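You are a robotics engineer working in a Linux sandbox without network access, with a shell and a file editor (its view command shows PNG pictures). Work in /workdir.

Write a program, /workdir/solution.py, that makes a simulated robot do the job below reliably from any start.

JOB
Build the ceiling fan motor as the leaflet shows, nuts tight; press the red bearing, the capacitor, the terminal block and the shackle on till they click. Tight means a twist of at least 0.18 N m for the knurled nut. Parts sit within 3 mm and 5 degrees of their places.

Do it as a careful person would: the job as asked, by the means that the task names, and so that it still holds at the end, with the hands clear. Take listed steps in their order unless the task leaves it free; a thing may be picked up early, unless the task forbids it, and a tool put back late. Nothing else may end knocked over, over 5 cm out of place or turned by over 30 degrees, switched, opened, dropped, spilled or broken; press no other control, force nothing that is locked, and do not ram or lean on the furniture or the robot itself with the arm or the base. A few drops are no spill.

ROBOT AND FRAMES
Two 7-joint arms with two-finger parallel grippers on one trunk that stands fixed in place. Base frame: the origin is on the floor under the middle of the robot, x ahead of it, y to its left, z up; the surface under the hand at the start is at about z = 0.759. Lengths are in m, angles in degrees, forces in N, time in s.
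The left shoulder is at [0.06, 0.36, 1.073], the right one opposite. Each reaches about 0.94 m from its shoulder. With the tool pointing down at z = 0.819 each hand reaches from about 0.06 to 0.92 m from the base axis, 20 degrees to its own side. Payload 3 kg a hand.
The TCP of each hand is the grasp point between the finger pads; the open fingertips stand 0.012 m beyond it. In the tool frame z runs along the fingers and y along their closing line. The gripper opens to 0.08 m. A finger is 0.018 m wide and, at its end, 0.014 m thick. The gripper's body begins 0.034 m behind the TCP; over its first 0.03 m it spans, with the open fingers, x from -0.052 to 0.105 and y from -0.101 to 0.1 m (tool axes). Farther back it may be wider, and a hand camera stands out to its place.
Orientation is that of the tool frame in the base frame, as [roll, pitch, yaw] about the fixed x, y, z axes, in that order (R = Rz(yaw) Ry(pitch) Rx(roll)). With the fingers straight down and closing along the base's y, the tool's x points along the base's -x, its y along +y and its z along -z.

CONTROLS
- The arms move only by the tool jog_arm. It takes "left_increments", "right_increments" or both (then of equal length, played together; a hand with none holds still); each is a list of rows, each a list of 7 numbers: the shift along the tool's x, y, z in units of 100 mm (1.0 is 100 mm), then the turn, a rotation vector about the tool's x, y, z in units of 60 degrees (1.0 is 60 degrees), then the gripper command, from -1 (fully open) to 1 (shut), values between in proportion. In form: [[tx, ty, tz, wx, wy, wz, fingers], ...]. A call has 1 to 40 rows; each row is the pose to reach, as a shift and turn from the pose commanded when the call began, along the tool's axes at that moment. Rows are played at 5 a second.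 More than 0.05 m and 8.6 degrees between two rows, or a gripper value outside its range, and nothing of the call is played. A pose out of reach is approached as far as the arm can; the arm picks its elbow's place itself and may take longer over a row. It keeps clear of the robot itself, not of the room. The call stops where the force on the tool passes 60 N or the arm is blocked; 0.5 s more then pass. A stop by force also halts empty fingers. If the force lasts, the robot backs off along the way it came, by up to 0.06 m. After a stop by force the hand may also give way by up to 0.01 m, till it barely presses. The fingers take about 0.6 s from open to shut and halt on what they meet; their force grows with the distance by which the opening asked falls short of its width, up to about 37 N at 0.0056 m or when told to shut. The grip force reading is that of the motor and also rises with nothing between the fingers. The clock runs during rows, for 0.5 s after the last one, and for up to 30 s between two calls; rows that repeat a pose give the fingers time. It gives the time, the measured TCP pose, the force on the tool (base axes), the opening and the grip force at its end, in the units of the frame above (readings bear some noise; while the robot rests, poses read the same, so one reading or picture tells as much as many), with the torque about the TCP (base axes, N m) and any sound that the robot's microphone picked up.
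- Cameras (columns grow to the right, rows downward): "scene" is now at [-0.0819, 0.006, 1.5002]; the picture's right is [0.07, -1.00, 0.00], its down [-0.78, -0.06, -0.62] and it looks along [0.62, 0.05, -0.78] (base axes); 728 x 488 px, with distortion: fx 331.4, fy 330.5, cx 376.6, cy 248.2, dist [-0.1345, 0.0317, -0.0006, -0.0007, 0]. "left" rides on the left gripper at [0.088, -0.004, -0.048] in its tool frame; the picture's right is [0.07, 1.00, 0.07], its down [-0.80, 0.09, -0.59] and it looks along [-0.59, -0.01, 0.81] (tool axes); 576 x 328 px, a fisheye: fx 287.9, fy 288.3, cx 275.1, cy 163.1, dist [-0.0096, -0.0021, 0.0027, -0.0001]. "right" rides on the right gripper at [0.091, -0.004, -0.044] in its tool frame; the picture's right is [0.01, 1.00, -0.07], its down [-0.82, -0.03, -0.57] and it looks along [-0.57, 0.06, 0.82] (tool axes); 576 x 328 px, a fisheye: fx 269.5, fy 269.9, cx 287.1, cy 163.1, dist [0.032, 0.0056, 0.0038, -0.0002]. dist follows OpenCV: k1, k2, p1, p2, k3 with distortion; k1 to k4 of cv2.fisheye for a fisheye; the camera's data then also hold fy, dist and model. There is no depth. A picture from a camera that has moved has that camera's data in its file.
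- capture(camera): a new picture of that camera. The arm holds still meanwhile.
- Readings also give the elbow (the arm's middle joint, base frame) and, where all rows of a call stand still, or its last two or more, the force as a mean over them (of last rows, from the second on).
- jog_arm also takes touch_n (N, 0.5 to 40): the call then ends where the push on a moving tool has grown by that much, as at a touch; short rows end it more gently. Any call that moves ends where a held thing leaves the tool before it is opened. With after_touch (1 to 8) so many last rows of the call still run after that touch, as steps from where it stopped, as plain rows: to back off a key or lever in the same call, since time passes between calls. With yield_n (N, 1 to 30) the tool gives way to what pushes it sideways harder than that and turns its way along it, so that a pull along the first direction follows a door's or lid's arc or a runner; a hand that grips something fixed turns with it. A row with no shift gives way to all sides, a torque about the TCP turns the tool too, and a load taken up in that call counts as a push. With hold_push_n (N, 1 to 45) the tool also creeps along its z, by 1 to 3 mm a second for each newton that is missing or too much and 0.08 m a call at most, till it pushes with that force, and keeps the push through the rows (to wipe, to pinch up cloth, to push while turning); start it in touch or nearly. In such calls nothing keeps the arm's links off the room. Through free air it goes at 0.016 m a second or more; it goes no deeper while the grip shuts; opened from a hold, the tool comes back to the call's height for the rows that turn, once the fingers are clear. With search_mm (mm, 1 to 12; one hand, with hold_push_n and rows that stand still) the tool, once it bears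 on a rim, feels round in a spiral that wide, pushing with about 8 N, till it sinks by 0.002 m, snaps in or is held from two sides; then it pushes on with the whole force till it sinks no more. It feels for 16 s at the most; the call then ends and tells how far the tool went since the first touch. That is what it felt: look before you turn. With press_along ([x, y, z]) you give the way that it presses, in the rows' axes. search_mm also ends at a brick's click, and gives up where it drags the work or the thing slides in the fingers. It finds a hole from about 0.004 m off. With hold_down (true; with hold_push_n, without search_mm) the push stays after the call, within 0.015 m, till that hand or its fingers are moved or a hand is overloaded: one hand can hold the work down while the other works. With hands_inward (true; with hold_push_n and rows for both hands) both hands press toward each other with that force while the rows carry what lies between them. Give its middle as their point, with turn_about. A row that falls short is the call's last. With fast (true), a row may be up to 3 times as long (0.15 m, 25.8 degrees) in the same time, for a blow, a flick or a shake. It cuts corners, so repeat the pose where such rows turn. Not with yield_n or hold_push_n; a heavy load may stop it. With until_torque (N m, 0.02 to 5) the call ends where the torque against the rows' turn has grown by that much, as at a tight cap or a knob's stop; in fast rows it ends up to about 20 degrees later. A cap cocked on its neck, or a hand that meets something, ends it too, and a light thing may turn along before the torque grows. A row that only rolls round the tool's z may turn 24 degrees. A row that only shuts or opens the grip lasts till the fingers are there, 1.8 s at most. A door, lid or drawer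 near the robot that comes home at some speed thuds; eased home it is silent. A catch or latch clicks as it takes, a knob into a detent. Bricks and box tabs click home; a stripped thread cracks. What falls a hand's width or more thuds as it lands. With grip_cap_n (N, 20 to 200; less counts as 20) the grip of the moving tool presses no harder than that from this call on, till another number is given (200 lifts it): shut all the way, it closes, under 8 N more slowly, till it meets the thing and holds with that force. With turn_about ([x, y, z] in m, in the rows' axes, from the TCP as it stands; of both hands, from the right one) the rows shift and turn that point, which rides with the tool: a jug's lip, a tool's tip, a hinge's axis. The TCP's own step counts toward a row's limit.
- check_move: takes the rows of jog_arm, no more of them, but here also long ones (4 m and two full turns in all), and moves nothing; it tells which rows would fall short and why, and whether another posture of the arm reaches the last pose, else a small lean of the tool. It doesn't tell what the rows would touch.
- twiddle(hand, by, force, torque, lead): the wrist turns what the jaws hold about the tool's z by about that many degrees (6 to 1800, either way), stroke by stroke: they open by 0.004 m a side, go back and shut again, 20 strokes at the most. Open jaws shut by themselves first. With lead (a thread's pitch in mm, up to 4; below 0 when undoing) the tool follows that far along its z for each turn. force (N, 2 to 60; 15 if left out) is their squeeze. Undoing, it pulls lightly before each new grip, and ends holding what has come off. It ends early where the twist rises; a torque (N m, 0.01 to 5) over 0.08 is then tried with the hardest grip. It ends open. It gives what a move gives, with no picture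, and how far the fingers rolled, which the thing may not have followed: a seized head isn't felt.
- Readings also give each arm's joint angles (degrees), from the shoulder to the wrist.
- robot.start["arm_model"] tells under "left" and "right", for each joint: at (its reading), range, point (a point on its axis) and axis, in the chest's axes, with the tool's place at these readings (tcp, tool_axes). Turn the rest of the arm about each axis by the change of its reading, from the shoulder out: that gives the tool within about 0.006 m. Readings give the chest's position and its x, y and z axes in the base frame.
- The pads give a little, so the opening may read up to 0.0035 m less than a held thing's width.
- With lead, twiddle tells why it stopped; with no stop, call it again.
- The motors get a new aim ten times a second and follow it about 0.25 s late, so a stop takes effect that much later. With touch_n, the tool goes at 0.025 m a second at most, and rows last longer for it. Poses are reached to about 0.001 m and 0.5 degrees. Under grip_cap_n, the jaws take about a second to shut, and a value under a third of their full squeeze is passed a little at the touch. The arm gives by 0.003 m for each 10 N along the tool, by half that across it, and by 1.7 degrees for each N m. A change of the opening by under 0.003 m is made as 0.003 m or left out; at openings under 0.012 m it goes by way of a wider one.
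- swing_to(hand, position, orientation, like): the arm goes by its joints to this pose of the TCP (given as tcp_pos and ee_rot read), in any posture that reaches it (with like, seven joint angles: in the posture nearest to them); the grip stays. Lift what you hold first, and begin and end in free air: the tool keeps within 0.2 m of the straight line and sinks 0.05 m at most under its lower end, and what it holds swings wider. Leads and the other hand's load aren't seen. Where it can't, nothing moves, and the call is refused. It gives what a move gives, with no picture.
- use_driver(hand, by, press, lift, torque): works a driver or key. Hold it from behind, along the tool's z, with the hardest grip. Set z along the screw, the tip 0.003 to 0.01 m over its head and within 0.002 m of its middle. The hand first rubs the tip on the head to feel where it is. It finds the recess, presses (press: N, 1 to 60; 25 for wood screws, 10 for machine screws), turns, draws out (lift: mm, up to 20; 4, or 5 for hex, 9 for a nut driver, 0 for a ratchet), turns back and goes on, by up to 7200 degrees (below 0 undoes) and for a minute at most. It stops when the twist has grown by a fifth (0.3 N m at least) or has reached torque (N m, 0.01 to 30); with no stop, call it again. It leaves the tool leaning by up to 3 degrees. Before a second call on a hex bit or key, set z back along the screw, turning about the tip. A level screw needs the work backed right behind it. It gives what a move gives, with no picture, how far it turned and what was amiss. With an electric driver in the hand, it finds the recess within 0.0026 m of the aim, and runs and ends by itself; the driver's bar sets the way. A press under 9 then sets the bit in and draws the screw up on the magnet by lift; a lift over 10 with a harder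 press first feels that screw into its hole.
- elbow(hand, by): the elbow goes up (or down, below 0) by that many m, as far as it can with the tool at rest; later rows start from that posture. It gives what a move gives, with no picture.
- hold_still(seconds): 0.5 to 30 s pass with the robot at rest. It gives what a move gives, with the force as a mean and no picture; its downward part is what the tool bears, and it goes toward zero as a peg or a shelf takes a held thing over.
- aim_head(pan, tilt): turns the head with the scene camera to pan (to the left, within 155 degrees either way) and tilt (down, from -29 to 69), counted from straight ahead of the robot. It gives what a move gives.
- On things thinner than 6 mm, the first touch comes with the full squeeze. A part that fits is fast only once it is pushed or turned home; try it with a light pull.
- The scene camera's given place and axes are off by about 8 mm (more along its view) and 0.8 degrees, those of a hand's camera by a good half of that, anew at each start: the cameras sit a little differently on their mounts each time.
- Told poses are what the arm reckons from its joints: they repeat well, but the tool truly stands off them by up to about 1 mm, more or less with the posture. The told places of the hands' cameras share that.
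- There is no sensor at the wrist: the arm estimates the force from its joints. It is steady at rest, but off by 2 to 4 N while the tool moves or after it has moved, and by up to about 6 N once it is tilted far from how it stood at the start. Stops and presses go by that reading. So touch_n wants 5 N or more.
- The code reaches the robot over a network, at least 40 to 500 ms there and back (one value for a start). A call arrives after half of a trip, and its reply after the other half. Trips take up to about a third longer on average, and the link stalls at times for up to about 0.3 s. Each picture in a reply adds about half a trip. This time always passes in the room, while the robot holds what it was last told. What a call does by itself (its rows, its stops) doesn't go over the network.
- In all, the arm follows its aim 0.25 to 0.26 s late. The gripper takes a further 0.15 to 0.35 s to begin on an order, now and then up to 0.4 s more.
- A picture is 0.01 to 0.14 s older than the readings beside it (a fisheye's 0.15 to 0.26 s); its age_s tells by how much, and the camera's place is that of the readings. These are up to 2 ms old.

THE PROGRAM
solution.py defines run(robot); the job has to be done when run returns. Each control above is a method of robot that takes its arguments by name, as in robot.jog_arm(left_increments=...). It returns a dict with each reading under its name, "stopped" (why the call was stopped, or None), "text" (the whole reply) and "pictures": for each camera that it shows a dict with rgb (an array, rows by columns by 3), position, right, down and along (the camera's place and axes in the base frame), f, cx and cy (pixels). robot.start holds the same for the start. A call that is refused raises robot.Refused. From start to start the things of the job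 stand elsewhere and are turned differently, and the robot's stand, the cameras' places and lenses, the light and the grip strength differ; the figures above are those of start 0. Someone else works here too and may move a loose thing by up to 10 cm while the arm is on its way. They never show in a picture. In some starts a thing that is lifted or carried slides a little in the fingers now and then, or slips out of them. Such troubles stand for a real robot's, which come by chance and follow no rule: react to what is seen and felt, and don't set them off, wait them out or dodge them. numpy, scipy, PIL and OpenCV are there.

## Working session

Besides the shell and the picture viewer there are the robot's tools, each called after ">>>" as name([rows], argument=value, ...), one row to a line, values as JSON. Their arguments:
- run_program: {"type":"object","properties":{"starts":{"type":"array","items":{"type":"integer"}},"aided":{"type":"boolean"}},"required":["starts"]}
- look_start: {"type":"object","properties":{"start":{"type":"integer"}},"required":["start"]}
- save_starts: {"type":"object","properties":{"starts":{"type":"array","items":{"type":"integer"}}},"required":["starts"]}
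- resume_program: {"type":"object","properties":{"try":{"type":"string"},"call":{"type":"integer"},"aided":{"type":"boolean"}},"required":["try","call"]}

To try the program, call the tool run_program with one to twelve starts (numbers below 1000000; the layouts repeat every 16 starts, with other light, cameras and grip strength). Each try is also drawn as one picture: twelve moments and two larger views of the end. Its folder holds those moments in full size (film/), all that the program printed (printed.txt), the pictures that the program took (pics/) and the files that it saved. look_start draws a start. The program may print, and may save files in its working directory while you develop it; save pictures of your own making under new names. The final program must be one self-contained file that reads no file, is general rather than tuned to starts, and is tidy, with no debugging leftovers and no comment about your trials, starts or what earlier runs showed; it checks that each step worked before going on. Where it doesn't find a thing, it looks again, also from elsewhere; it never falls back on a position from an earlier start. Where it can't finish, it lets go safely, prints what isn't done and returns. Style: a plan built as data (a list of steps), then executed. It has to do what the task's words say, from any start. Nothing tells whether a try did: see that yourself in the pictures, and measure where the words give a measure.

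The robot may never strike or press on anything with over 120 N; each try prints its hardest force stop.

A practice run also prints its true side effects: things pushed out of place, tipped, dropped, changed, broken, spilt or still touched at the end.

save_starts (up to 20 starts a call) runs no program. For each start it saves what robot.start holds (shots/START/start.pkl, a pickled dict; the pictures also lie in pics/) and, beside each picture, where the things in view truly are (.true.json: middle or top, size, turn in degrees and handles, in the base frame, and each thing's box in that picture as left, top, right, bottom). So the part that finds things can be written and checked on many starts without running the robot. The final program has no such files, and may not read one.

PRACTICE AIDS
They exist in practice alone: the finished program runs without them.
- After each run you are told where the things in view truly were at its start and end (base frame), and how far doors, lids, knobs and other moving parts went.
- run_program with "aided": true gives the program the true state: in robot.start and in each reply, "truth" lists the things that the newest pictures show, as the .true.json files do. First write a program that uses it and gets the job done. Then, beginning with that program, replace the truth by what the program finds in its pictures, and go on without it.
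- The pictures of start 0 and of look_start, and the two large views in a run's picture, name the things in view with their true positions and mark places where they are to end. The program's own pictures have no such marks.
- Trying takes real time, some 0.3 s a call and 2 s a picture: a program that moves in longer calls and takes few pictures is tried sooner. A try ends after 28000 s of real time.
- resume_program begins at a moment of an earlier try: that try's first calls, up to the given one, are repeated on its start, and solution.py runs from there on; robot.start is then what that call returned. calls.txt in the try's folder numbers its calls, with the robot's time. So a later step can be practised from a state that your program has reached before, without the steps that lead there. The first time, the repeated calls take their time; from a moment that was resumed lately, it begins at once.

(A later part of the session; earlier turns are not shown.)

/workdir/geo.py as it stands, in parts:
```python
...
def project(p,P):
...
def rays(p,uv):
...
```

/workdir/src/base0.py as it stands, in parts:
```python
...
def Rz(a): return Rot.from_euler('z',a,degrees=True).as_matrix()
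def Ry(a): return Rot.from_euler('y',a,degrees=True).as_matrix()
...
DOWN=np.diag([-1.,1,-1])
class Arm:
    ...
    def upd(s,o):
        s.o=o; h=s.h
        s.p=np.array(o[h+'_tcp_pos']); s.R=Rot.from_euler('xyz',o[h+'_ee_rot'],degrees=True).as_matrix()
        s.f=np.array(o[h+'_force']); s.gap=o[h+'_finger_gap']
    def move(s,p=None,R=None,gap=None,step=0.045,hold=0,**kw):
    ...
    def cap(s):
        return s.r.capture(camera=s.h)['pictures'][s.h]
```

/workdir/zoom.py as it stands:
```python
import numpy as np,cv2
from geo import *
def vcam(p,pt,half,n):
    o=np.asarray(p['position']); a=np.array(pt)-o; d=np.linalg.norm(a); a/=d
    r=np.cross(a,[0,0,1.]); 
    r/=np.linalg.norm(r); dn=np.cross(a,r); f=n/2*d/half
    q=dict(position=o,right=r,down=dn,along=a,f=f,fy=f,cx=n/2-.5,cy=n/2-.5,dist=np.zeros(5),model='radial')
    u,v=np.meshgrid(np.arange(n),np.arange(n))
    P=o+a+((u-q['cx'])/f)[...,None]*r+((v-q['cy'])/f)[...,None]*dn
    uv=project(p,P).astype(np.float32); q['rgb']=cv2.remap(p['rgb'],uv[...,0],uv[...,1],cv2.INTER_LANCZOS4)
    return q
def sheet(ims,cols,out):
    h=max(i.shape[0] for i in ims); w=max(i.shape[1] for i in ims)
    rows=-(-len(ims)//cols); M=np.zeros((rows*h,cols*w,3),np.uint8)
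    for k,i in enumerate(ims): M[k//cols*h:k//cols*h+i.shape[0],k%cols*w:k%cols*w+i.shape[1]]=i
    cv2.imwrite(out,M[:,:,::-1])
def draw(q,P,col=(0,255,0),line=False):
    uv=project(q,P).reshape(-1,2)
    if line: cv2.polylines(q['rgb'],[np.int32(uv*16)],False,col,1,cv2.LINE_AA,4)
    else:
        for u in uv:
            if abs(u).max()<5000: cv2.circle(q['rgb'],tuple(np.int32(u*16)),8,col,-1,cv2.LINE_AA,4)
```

View /workdir/v/a.png

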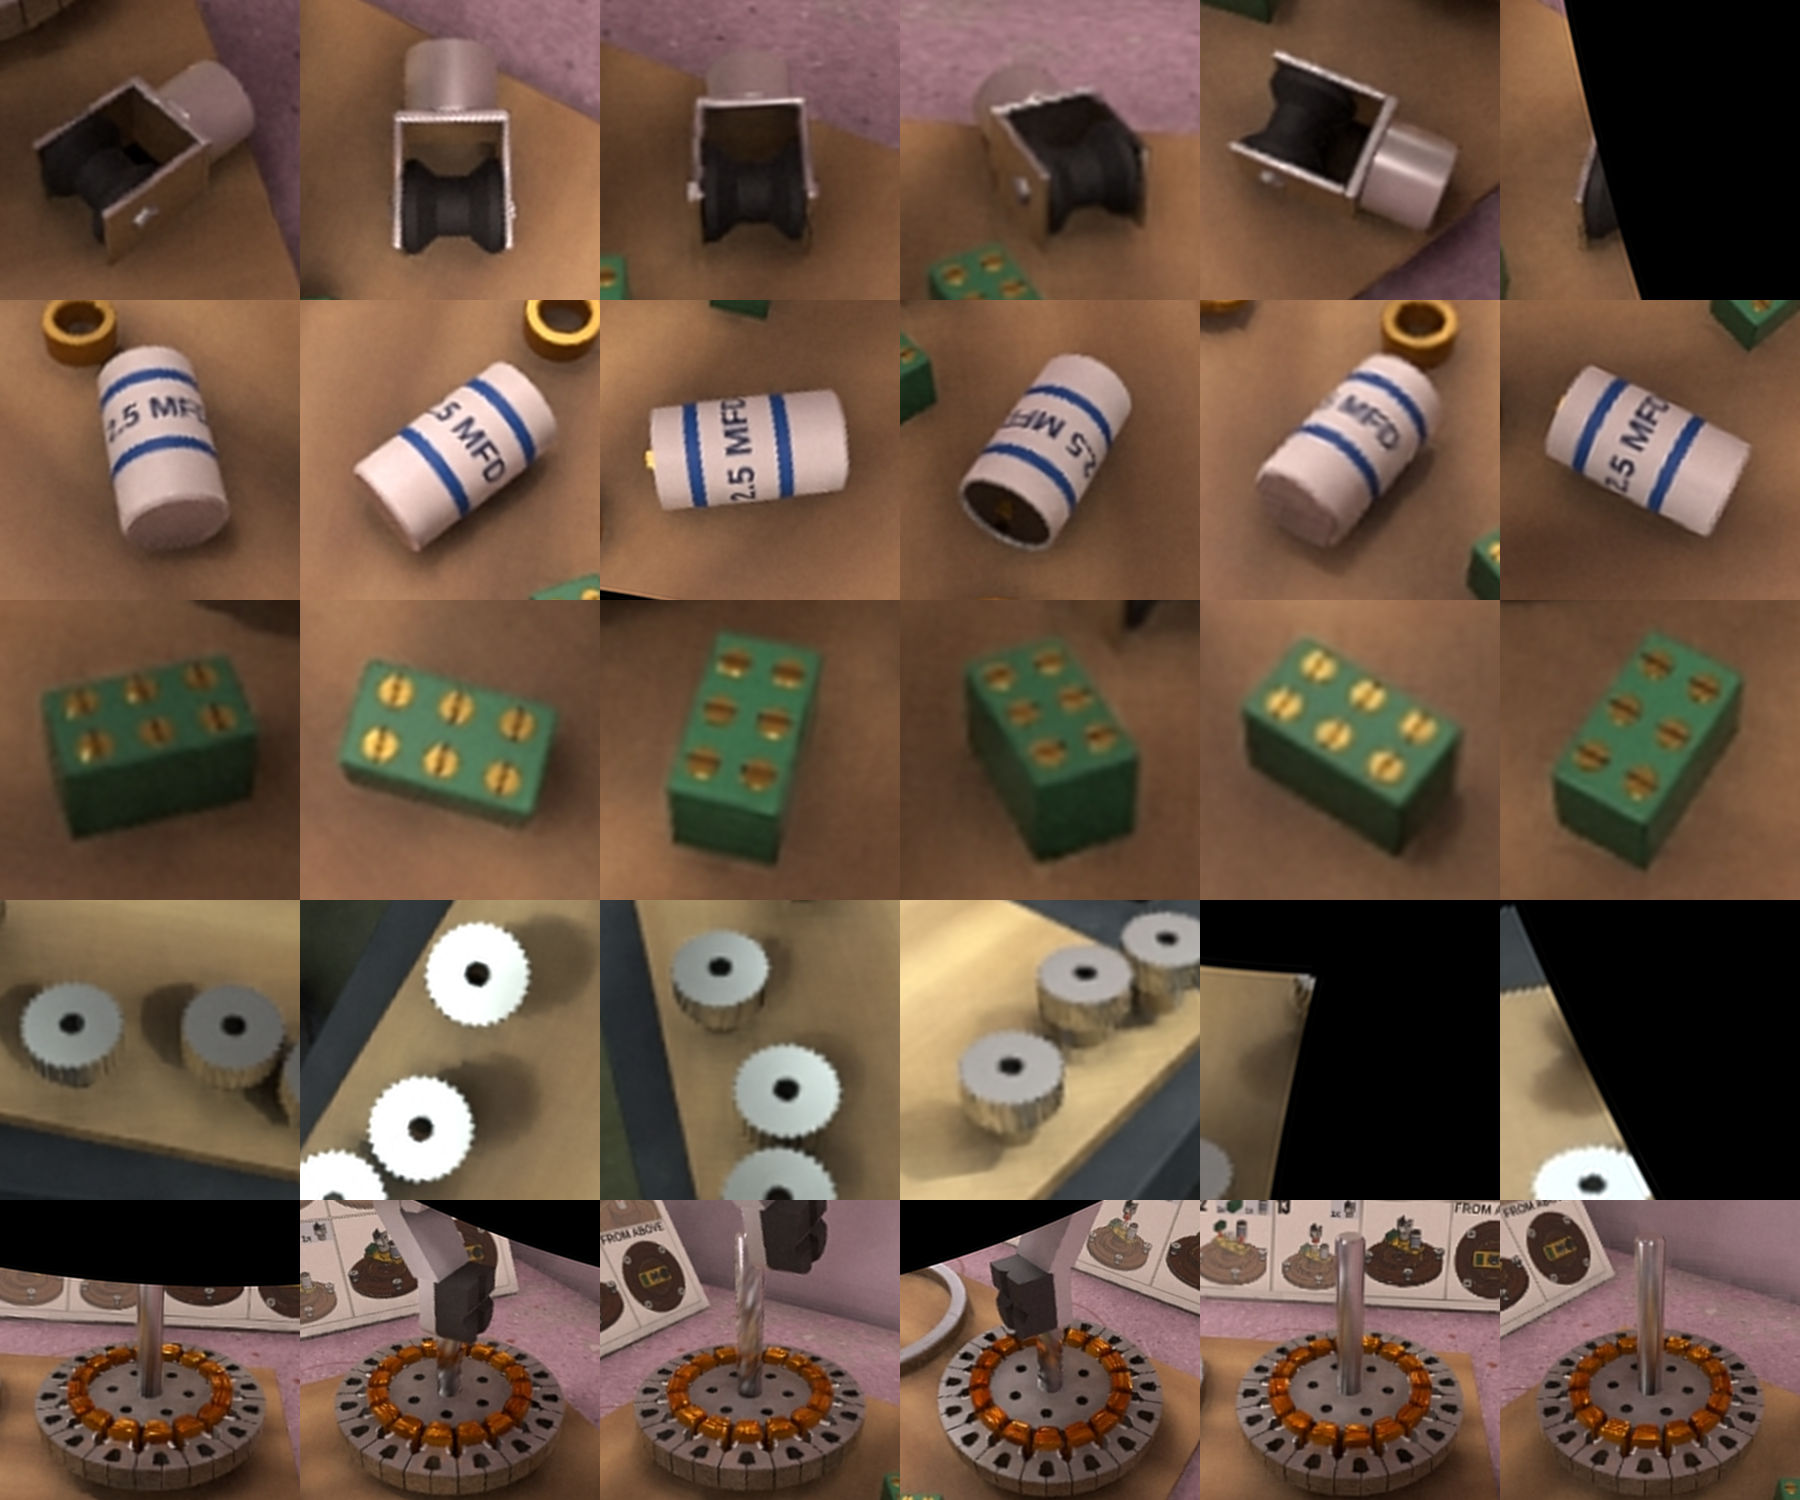

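```bash
cd /workdir; grep -l -i "shackle\|terminal\|can cap" -r shots/*/pics/*.json runs/*/pics/*.json | head -3; cat > meas0.py <<'E'
import pickle
from zoom import *
from scipy.ndimage import map_coordinates, gaussian_filter
from scipy.optimize import minimize
L=pickle.load(open('v0.pkl','rb'))
def samp(p,uv):
    if 'f32' not in p: p['f32']=cv2.GaussianBlur(p['rgb'].astype(np.float32),(0,0),0.6)
    uv=uv.astype(np.float32).reshape(1,-1,2)
    return cv2.remap(p['f32'],uv[...,0],uv[...,1],cv2.INTER_CUBIC,borderMode=cv2.BORDER_REPLICATE)[0]
a=np.linspace(0,2*np.pi,120,endpoint=False); U=np.c_[np.cos(a),np.sin(a),0*a]; T=np.c_[-np.sin(a),np.cos(a),0*a]
def score(V,c,r):
    s=0
    for p in V:
        P=c+r*U; uv=project(p,P); t=project(p,P+1e-4*T)-uv; t/=np.linalg.norm(t,axis=1)[:,None]; n=t[:,::-1]*[1,-1]
        g=np.linalg.norm(samp(p,uv+.5*n)-samp(p,uv-.5*n),axis=1)
        s+=np.sqrt(g).mean()
    return s/len(V)
def fit(V,c,r):
    x=np.r_[c,r]*1000
    o=minimize(lambda x:-score(V,x[:3]/1000,x[3]/1000),x,method='Nelder-Mead',options=dict(initial_simplex=np.vstack([x,x+np.eye(4)]),xatol=0.01))
    return o.x.round(2),round(-o.fun,2)
def rz(V,c,rs,zs,k=12):
    S=np.array([[score(V,np.r_[c[:2],z],r) for r in rs] for z in zs])
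    from scipy.ndimage import maximum_filter
    m=(S==maximum_filter(S,5)); I=sorted(zip(-S[m],*np.nonzero(m)))[:k]
    for s,i,j in I: print('   ',*fit(V,np.r_[c[:2],zs[i]],rs[j]))
    return S
if __name__=='__main__':
    V=L[:12]
    best=max(((score(V[:5],np.array([x,y,z]),0.0225),x,y,z) for x in np.arange(.47,.50,.002) for y in np.arange(-.045,-.015,.002) for z in np.arange(.77,.80,.003)))
    x,_=fit(V,np.array(best[1:]),0.0225); print(best,x)
    print('housing'); rz(V,x[:3]/1000,np.arange(0.012,0.11,0.001),np.arange(0.77,0.825,0.001))
    print('left',fit(L[12:24],x[:3]/1000,x[3]/1000))
    for n,c,V,r1,z1,k in (('rotor',[.569,-.259],L[32:47],.08,.79,4),('stator',[.555,-.429],[L[i] for i in (34,35,36,37,44,45,46)],.066,.89,8),('spacer',[.443,-.31],L[38:44],.02,.785,3),('blue',[.449,-.255],L[38:44],.02,.785,5),('red',[.455,-.195],L[38:44],.02,.785,5),('cover',[.51,.423],L[28:32],.106,.81,10),('nut',[.367,.192],L[24:28],.016,.795,4)):
        print(n); rz(V,np.array(c),np.arange(0.002,r1,0.001 if r1>.03 else .0005),np.arange(0.765,z1,0.001),k)
E
time python3 meas0.py
python3 -c "
import json,cv2
from zoom import *
ims=[]
for n,uv,h in (('016',(217,92),.17),('016',(352,92),.17),('016',(425,95),.13),('011',(296,98),.17),('011',(400,98),.17),('011',(190,100),.15)):
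  p=json.load(open(f'runs/002_start0/pics/{n}_right.json')); p['rgb']=cv2.imread(f'runs/002_start0/pics/{n}_right.png')[:,:,::-1].copy()
  ims.append(vcam(p,p['position']+rays(p,uv),h*1.3,560)['rgb'])
sheet(ims,3,'v/a.png')
"
```

```text
(np.float32(6.1269827), np.float64(0.474), np.float64(-0.03699999999999999), np.float64(0.794)) [475.15 -36.42 790.8   23.74]
housing
    [475.16 -36.39 790.81  23.75] 9.29
    [475.3  -36.33 790.    18.21] 8.93
    [475.33 -36.6  782.76  19.54] 6.05
    [475.24 -36.49 803.15  58.95] 5.84
    [475.17 -36.36 797.93  18.3 ] 5.77
    [475.18 -36.45 810.06  76.43] 5.77
    [475.28 -36.45 810.15 102.83] 5.37
    [475.14 -36.42 804.35  75.77] 4.47
    [475.23 -36.54 791.05  57.43] 4.19
    [474.75 -36.95 831.96  17.58] 3.4
    [472.1  -35.68 830.48  19.8 ] 3.43
    [474.95 -35.8  822.    54.63] 2.72
left (array([474.92, -36.61, 790.9 ,  23.71]), np.float64(9.46))
rotor
    [ 568.9  -258.68  783.26   64.51] 6.98
    [ 569.04 -258.61  783.11   75.98] 5.55
    [ 563.85 -257.89  781.43   70.72] 5.18
    [ 568.61 -259.21  770.96   64.54] 4.18
stator
    [ 555.08 -429.16  798.17   63.11] 4.79
    [ 555.16 -429.23  799.54   34.01] 4.77
    [ 555.22 -429.23  804.11   45.26] 4.75
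    [ 555.52 -429.06  800.72   46.74] 4.72
    [ 554.97 -429.    798.83   51.62] 4.58
    [ 554.99 -429.1   804.21   35.2 ] 4.46
    [ 551.76 -426.62  796.31   -0.  ] 5.07
    [ 555.64 -429.62  797.36    6.24] 4.21
spacer
    [ 443.13 -309.37  778.34    7.49] 6.48
    [ 443.05 -309.36  767.98   10.97] 4.24
    [ 442.49 -309.73  772.46    5.27] 4.0
blue
    [ 448.63 -254.85  777.81    7.31] 8.01
    [ 448.71 -254.94  778.05   14.37] 6.68
    [ 448.52 -254.83  778.21   10.28] 6.76
    [ 448.65 -254.92  777.25   17.16] 6.24
    [ 452.29 -254.26  778.34   10.76] 5.84
red
    [ 454.56 -195.19  777.74    7.35] 8.44
    [ 454.49 -195.17  778.18   10.32] 7.66
    [ 454.5  -195.28  778.23   14.35] 7.51
    [ 454.8  -195.1   770.61   12.18] 6.06
    [ 454.4  -195.23  767.2    16.34] 4.85
cover
    [509.46 422.88 783.34  48.01] 6.36
    [510.25 422.4  805.75   8.28] 6.58
    [510.18 422.48 773.59 103.17] 5.41
    [510.46 422.28 784.17  58.78] 5.18
    [510.5  423.25 787.32  58.57] 4.81
    [509.83 423.01 798.11  54.81] 3.93
    [511.92 423.22 766.03  53.17] 4.04
    [510.34 422.41 798.93  45.29] 3.69
    [510.27 422.36 805.76  21.07] 3.96
    [508.63 423.79 802.88  43.16] 3.82
nut
    [366.5  191.97 790.73   3.  ] 10.44
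    [366.51 191.98 790.71  12.72] 7.27
    [366.24 193.07 781.94  13.34] 5.05
    [364.76 192.53 775.58   1.85] 4.73
real	0m19.775s
user	0m19.682s
sys	0m0.154s
```

View /workdir/v/a.png

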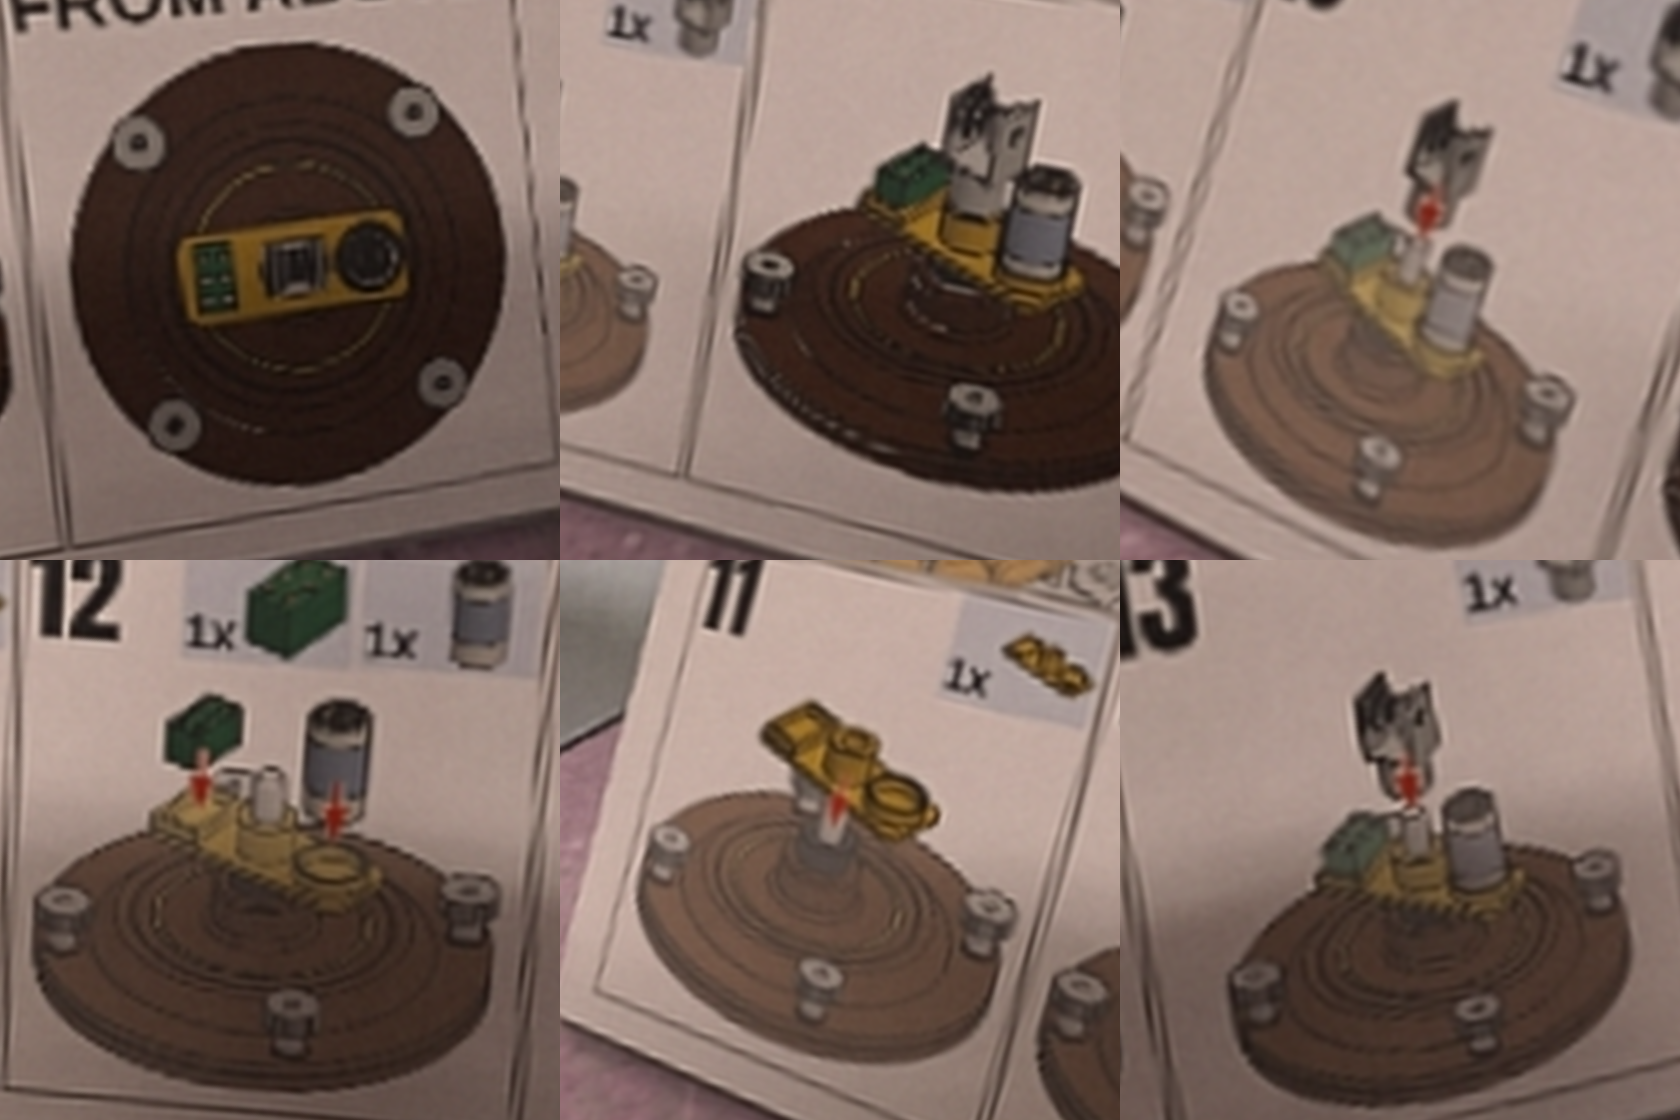

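```bash
cd /workdir; cat src/base0.py - > solution.py <<'E'
def eul(R): return [float(x) for x in Rot.from_matrix(R).as_euler('xyz',degrees=True)]
def run(robot):
    A=Arm(robot,'right'); B=Arm(robot,'left'); L=[]
    for pan,tilt in ((-50,30),(-100,20),(70,30),(0,25)):
        o=robot.aim_head(pan=pan,tilt=tilt)
        L.append(robot.capture(camera='scene')['pictures']['scene'])
    B.move([0.5,0.25,1.05],Rz(-90)@DOWN)
    B.move([0.5,0.10,0.98],Rz(-90)@Ry(-55)@DOWN)
    for yaw,gap in ((0,0.08),(90,0.08),(90,0.03),(90,0.0)):
        o=A.move([0.5,-0.10,0.93],Rz(yaw)@DOWN,gap=gap,hold=4)
        p=B.cap(); p['tp']=A.p; p['tR']=A.R; L.append(p); print(A.gap,o['right_grip_force'])
    o=A.move([0.5,-0.10,0.93],DOWN,gap=0.08,hold=4)
    B.move([0.5,0.25,1.05],Rz(-90)@DOWN)
    B.move([0.5,0.35,1.05],DOWN)
    o=robot.swing_to(hand='right',position=[0.5,-0.25,0.95],orientation=eul(DOWN),like=[10,0,0,140,0,40,10]); A.upd(o); A.cp=A.p; A.cR=A.R
    print(o['t'],o['right_joint angles'],A.p,o['stopped'])
    try:
        o=robot.twiddle(hand='right',by=200,lead=1); print([l for l in o['text'].split('\n') if not l.startswith(('left','chest','head'))])
        A.upd(o); A.cp=A.p; A.cR=A.R
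    except robot.Refused as e: print(e)
    print(robot.check_move(right_increments=[[0,0,0,0,0,2.5,-1],[2,0,0,0,0,0,-1]])['text'])
    for p,R in (([0.5,-0.42,0.92],DOWN),([0.55,-0.42,0.88],Ry(15)@DOWN),([0.5,-0.44,0.88],Rz(-60)@DOWN)):
        A.move(p,R,gap=0.08,hold=1); o=robot.capture(camera='right'); L.append(o['pictures']['right'])
    for t in o['truth']:
        if t['name'] in('can capacitor','terminal block','hanging shackle'): print(t)
    print([t['name'] for t in o['truth']])
    pickle.dump(L,open('views.pkl','wb'))
E
```

```text
(no output)
```

>>> run_program(starts=[2], aided=true)

```text
start 2: the program ran to its end; ended at 51 s after 30 calls; force stops 0; side effects: none; picture: runs/004_start2/film.png
truly, at the start (base frame, m): rotor ring middle [0.644, -0.185, 0.776], turned -86.0 degrees; rewound stator middle [0.658, -0.355, 0.828], turned -86.0 degrees; brass spacer middle [0.528, -0.255, 0.773], turned -86.0 degrees; blue sealed bearing middle [0.524, -0.2, 0.773], turned -86.0 degrees; upper motor cover middle [0.479, 0.397, 0.787], turned 138.0 degrees; red fibre washer middle [0.579, 0.251, 0.777], turned 27.0 degrees; red fibre washer middle [0.59, 0.204, 0.777], turned 157.0 degrees; red fibre washer middle [0.535, 0.247, 0.777], turned -175.0 degrees; red fibre washer middle [0.539, 0.202, 0.777], turned -175.0 degrees; black nylon collar middle [0.446, -0.352, 0.775], turned -88.0 degrees; capacitor carrier middle [0.451, -0.2, 0.786], turned -86.0 degrees; red sealed bearing middle [0.521, -0.14, 0.773], turned -86.0 degrees; knurled nut middle [0.475, 0.215, 0.779], turned 100.0 degrees; knurled nut middle [0.377, 0.045, 0.77], turned -76.0 degrees; knurled nut middle [0.413, 0.23, 0.779], turned -124.0 degrees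; knurled nut middle [0.394, 0.178, 0.779], turned 98.0 degrees
truly, at the end (base frame, m): rotor ring middle [0.644, -0.185, 0.776], turned -86.0 degrees; rewound stator middle [0.658, -0.355, 0.828], turned -86.0 degrees; brass spacer middle [0.528, -0.255, 0.773], turned -86.0 degrees; blue sealed bearing middle [0.524, -0.2, 0.773], turned -86.0 degrees; upper motor cover middle [0.479, 0.397, 0.787], turned 138.0 degrees; red fibre washer middle [0.579, 0.251, 0.777], turned 27.0 degrees; red fibre washer middle [0.59, 0.204, 0.777], turned 157.0 degrees; red fibre washer middle [0.535, 0.247, 0.777], turned -175.0 degrees; red fibre washer middle [0.539, 0.202, 0.777], turned -175.0 degrees; black nylon collar middle [0.446, -0.352, 0.775], turned -88.0 degrees; capacitor carrier middle [0.451, -0.2, 0.786], turned -86.0 degrees; red sealed bearing middle [0.521, -0.14, 0.773], turned -86.0 degrees; knurled nut middle [0.475, 0.215, 0.779], turned 100.0 degrees; knurled nut middle [0.377, 0.045, 0.77], turned -76.0 degrees; knurled nut middle [0.413, 0.23, 0.779], turned -124.0 degrees; can capacitor middle [0.513, -0.56, 0.772], turned -85.0 degrees
0.08 0.0
0.08 0.3
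0.0302 0.0
0.0 41.0
36.2 [7.7, -5.3, 6.3, 144.9, 1.1, 40.2, 13.0] [ 0.5002 -0.2502  0.9494] None
['t: 43.1', 'right_tcp_pos: [0.5002, -0.25, 0.9494]', 'right_ee_rot: [179.9, 0.2, -179.8]', 'right_force: [-0.2, 1.2, -0.3]', 'right_mean force: [-0.21, 1.15, -0.32]', 'right_wrist_torque: [-0.02, 0.16, 0.02]', 'right_finger_gap: 0.0', 'right_grip_force: 42.7', 'right_joint angles: [7.7, -5.3, 6.3, 144.8, 1.0, 40.2, 13.1]', 'right_elbow: [0.1109, -0.3441, 1.3949]', 'fingers rolled: 0.0', 'strokes: 0', 'stopped: the jaws are shut, and hold nothing']
every row is in reach
{'name': 'can capacitor', 'centre': [0.513, -0.56, 0.772], 'size': [0.027, 0.027, 0.048], 'yaw': -85.0, 'tilt': 90, 'foot_top_z': [0.757, 0.787]}
['rotor ring', 'rewound stator', 'brass spacer', 'blue sealed bearing', 'upper motor cover', 'red fibre washer', 'red fibre washer', 'red fibre washer', 'red fibre washer', 'black nylon collar', 'capacitor carrier', 'red sealed bearing', 'knurled nut', 'knurled nut', 'knurled nut', 'can capacitor']
```

```bash
cd /workdir; python3 -c "
import pickle
from zoom import *
L=pickle.load(open('runs/004_start2/views.pkl','rb'))
ims=[cv2.resize(p['rgb'],None,fx=.67,fy=.67,interpolation=cv2.INTER_AREA) for p in L[:4]]
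ims+=[p['rgb'][::-1,::-1] for p in L[8:10]]
sheet(ims,3,'v/a.png')
ims=[]
for i in (4,5,7):
  p=L[i]; q=vcam(p,p['tp']+[0,0,0.045],0.13,620); ax=0 if i==4 else 1
  for z in np.arange(-0.12,0.021,0.02):
    for x in np.arange(-0.1,0.121,0.02):
      v=np.zeros(3); v[ax]=x; v[2]=z
      uv=project(q,p['tp']+p['tR']@v); cv2.circle(q['rgb'],tuple(np.int32(uv)),2,(255,0,0) if abs(x)<1e-6 or abs(z)<1e-6 else (0,255,0),-1)
  ims.append(q['rgb'])
sheet(ims,3,'v/b.png')
"
```

```text
(no output)
```

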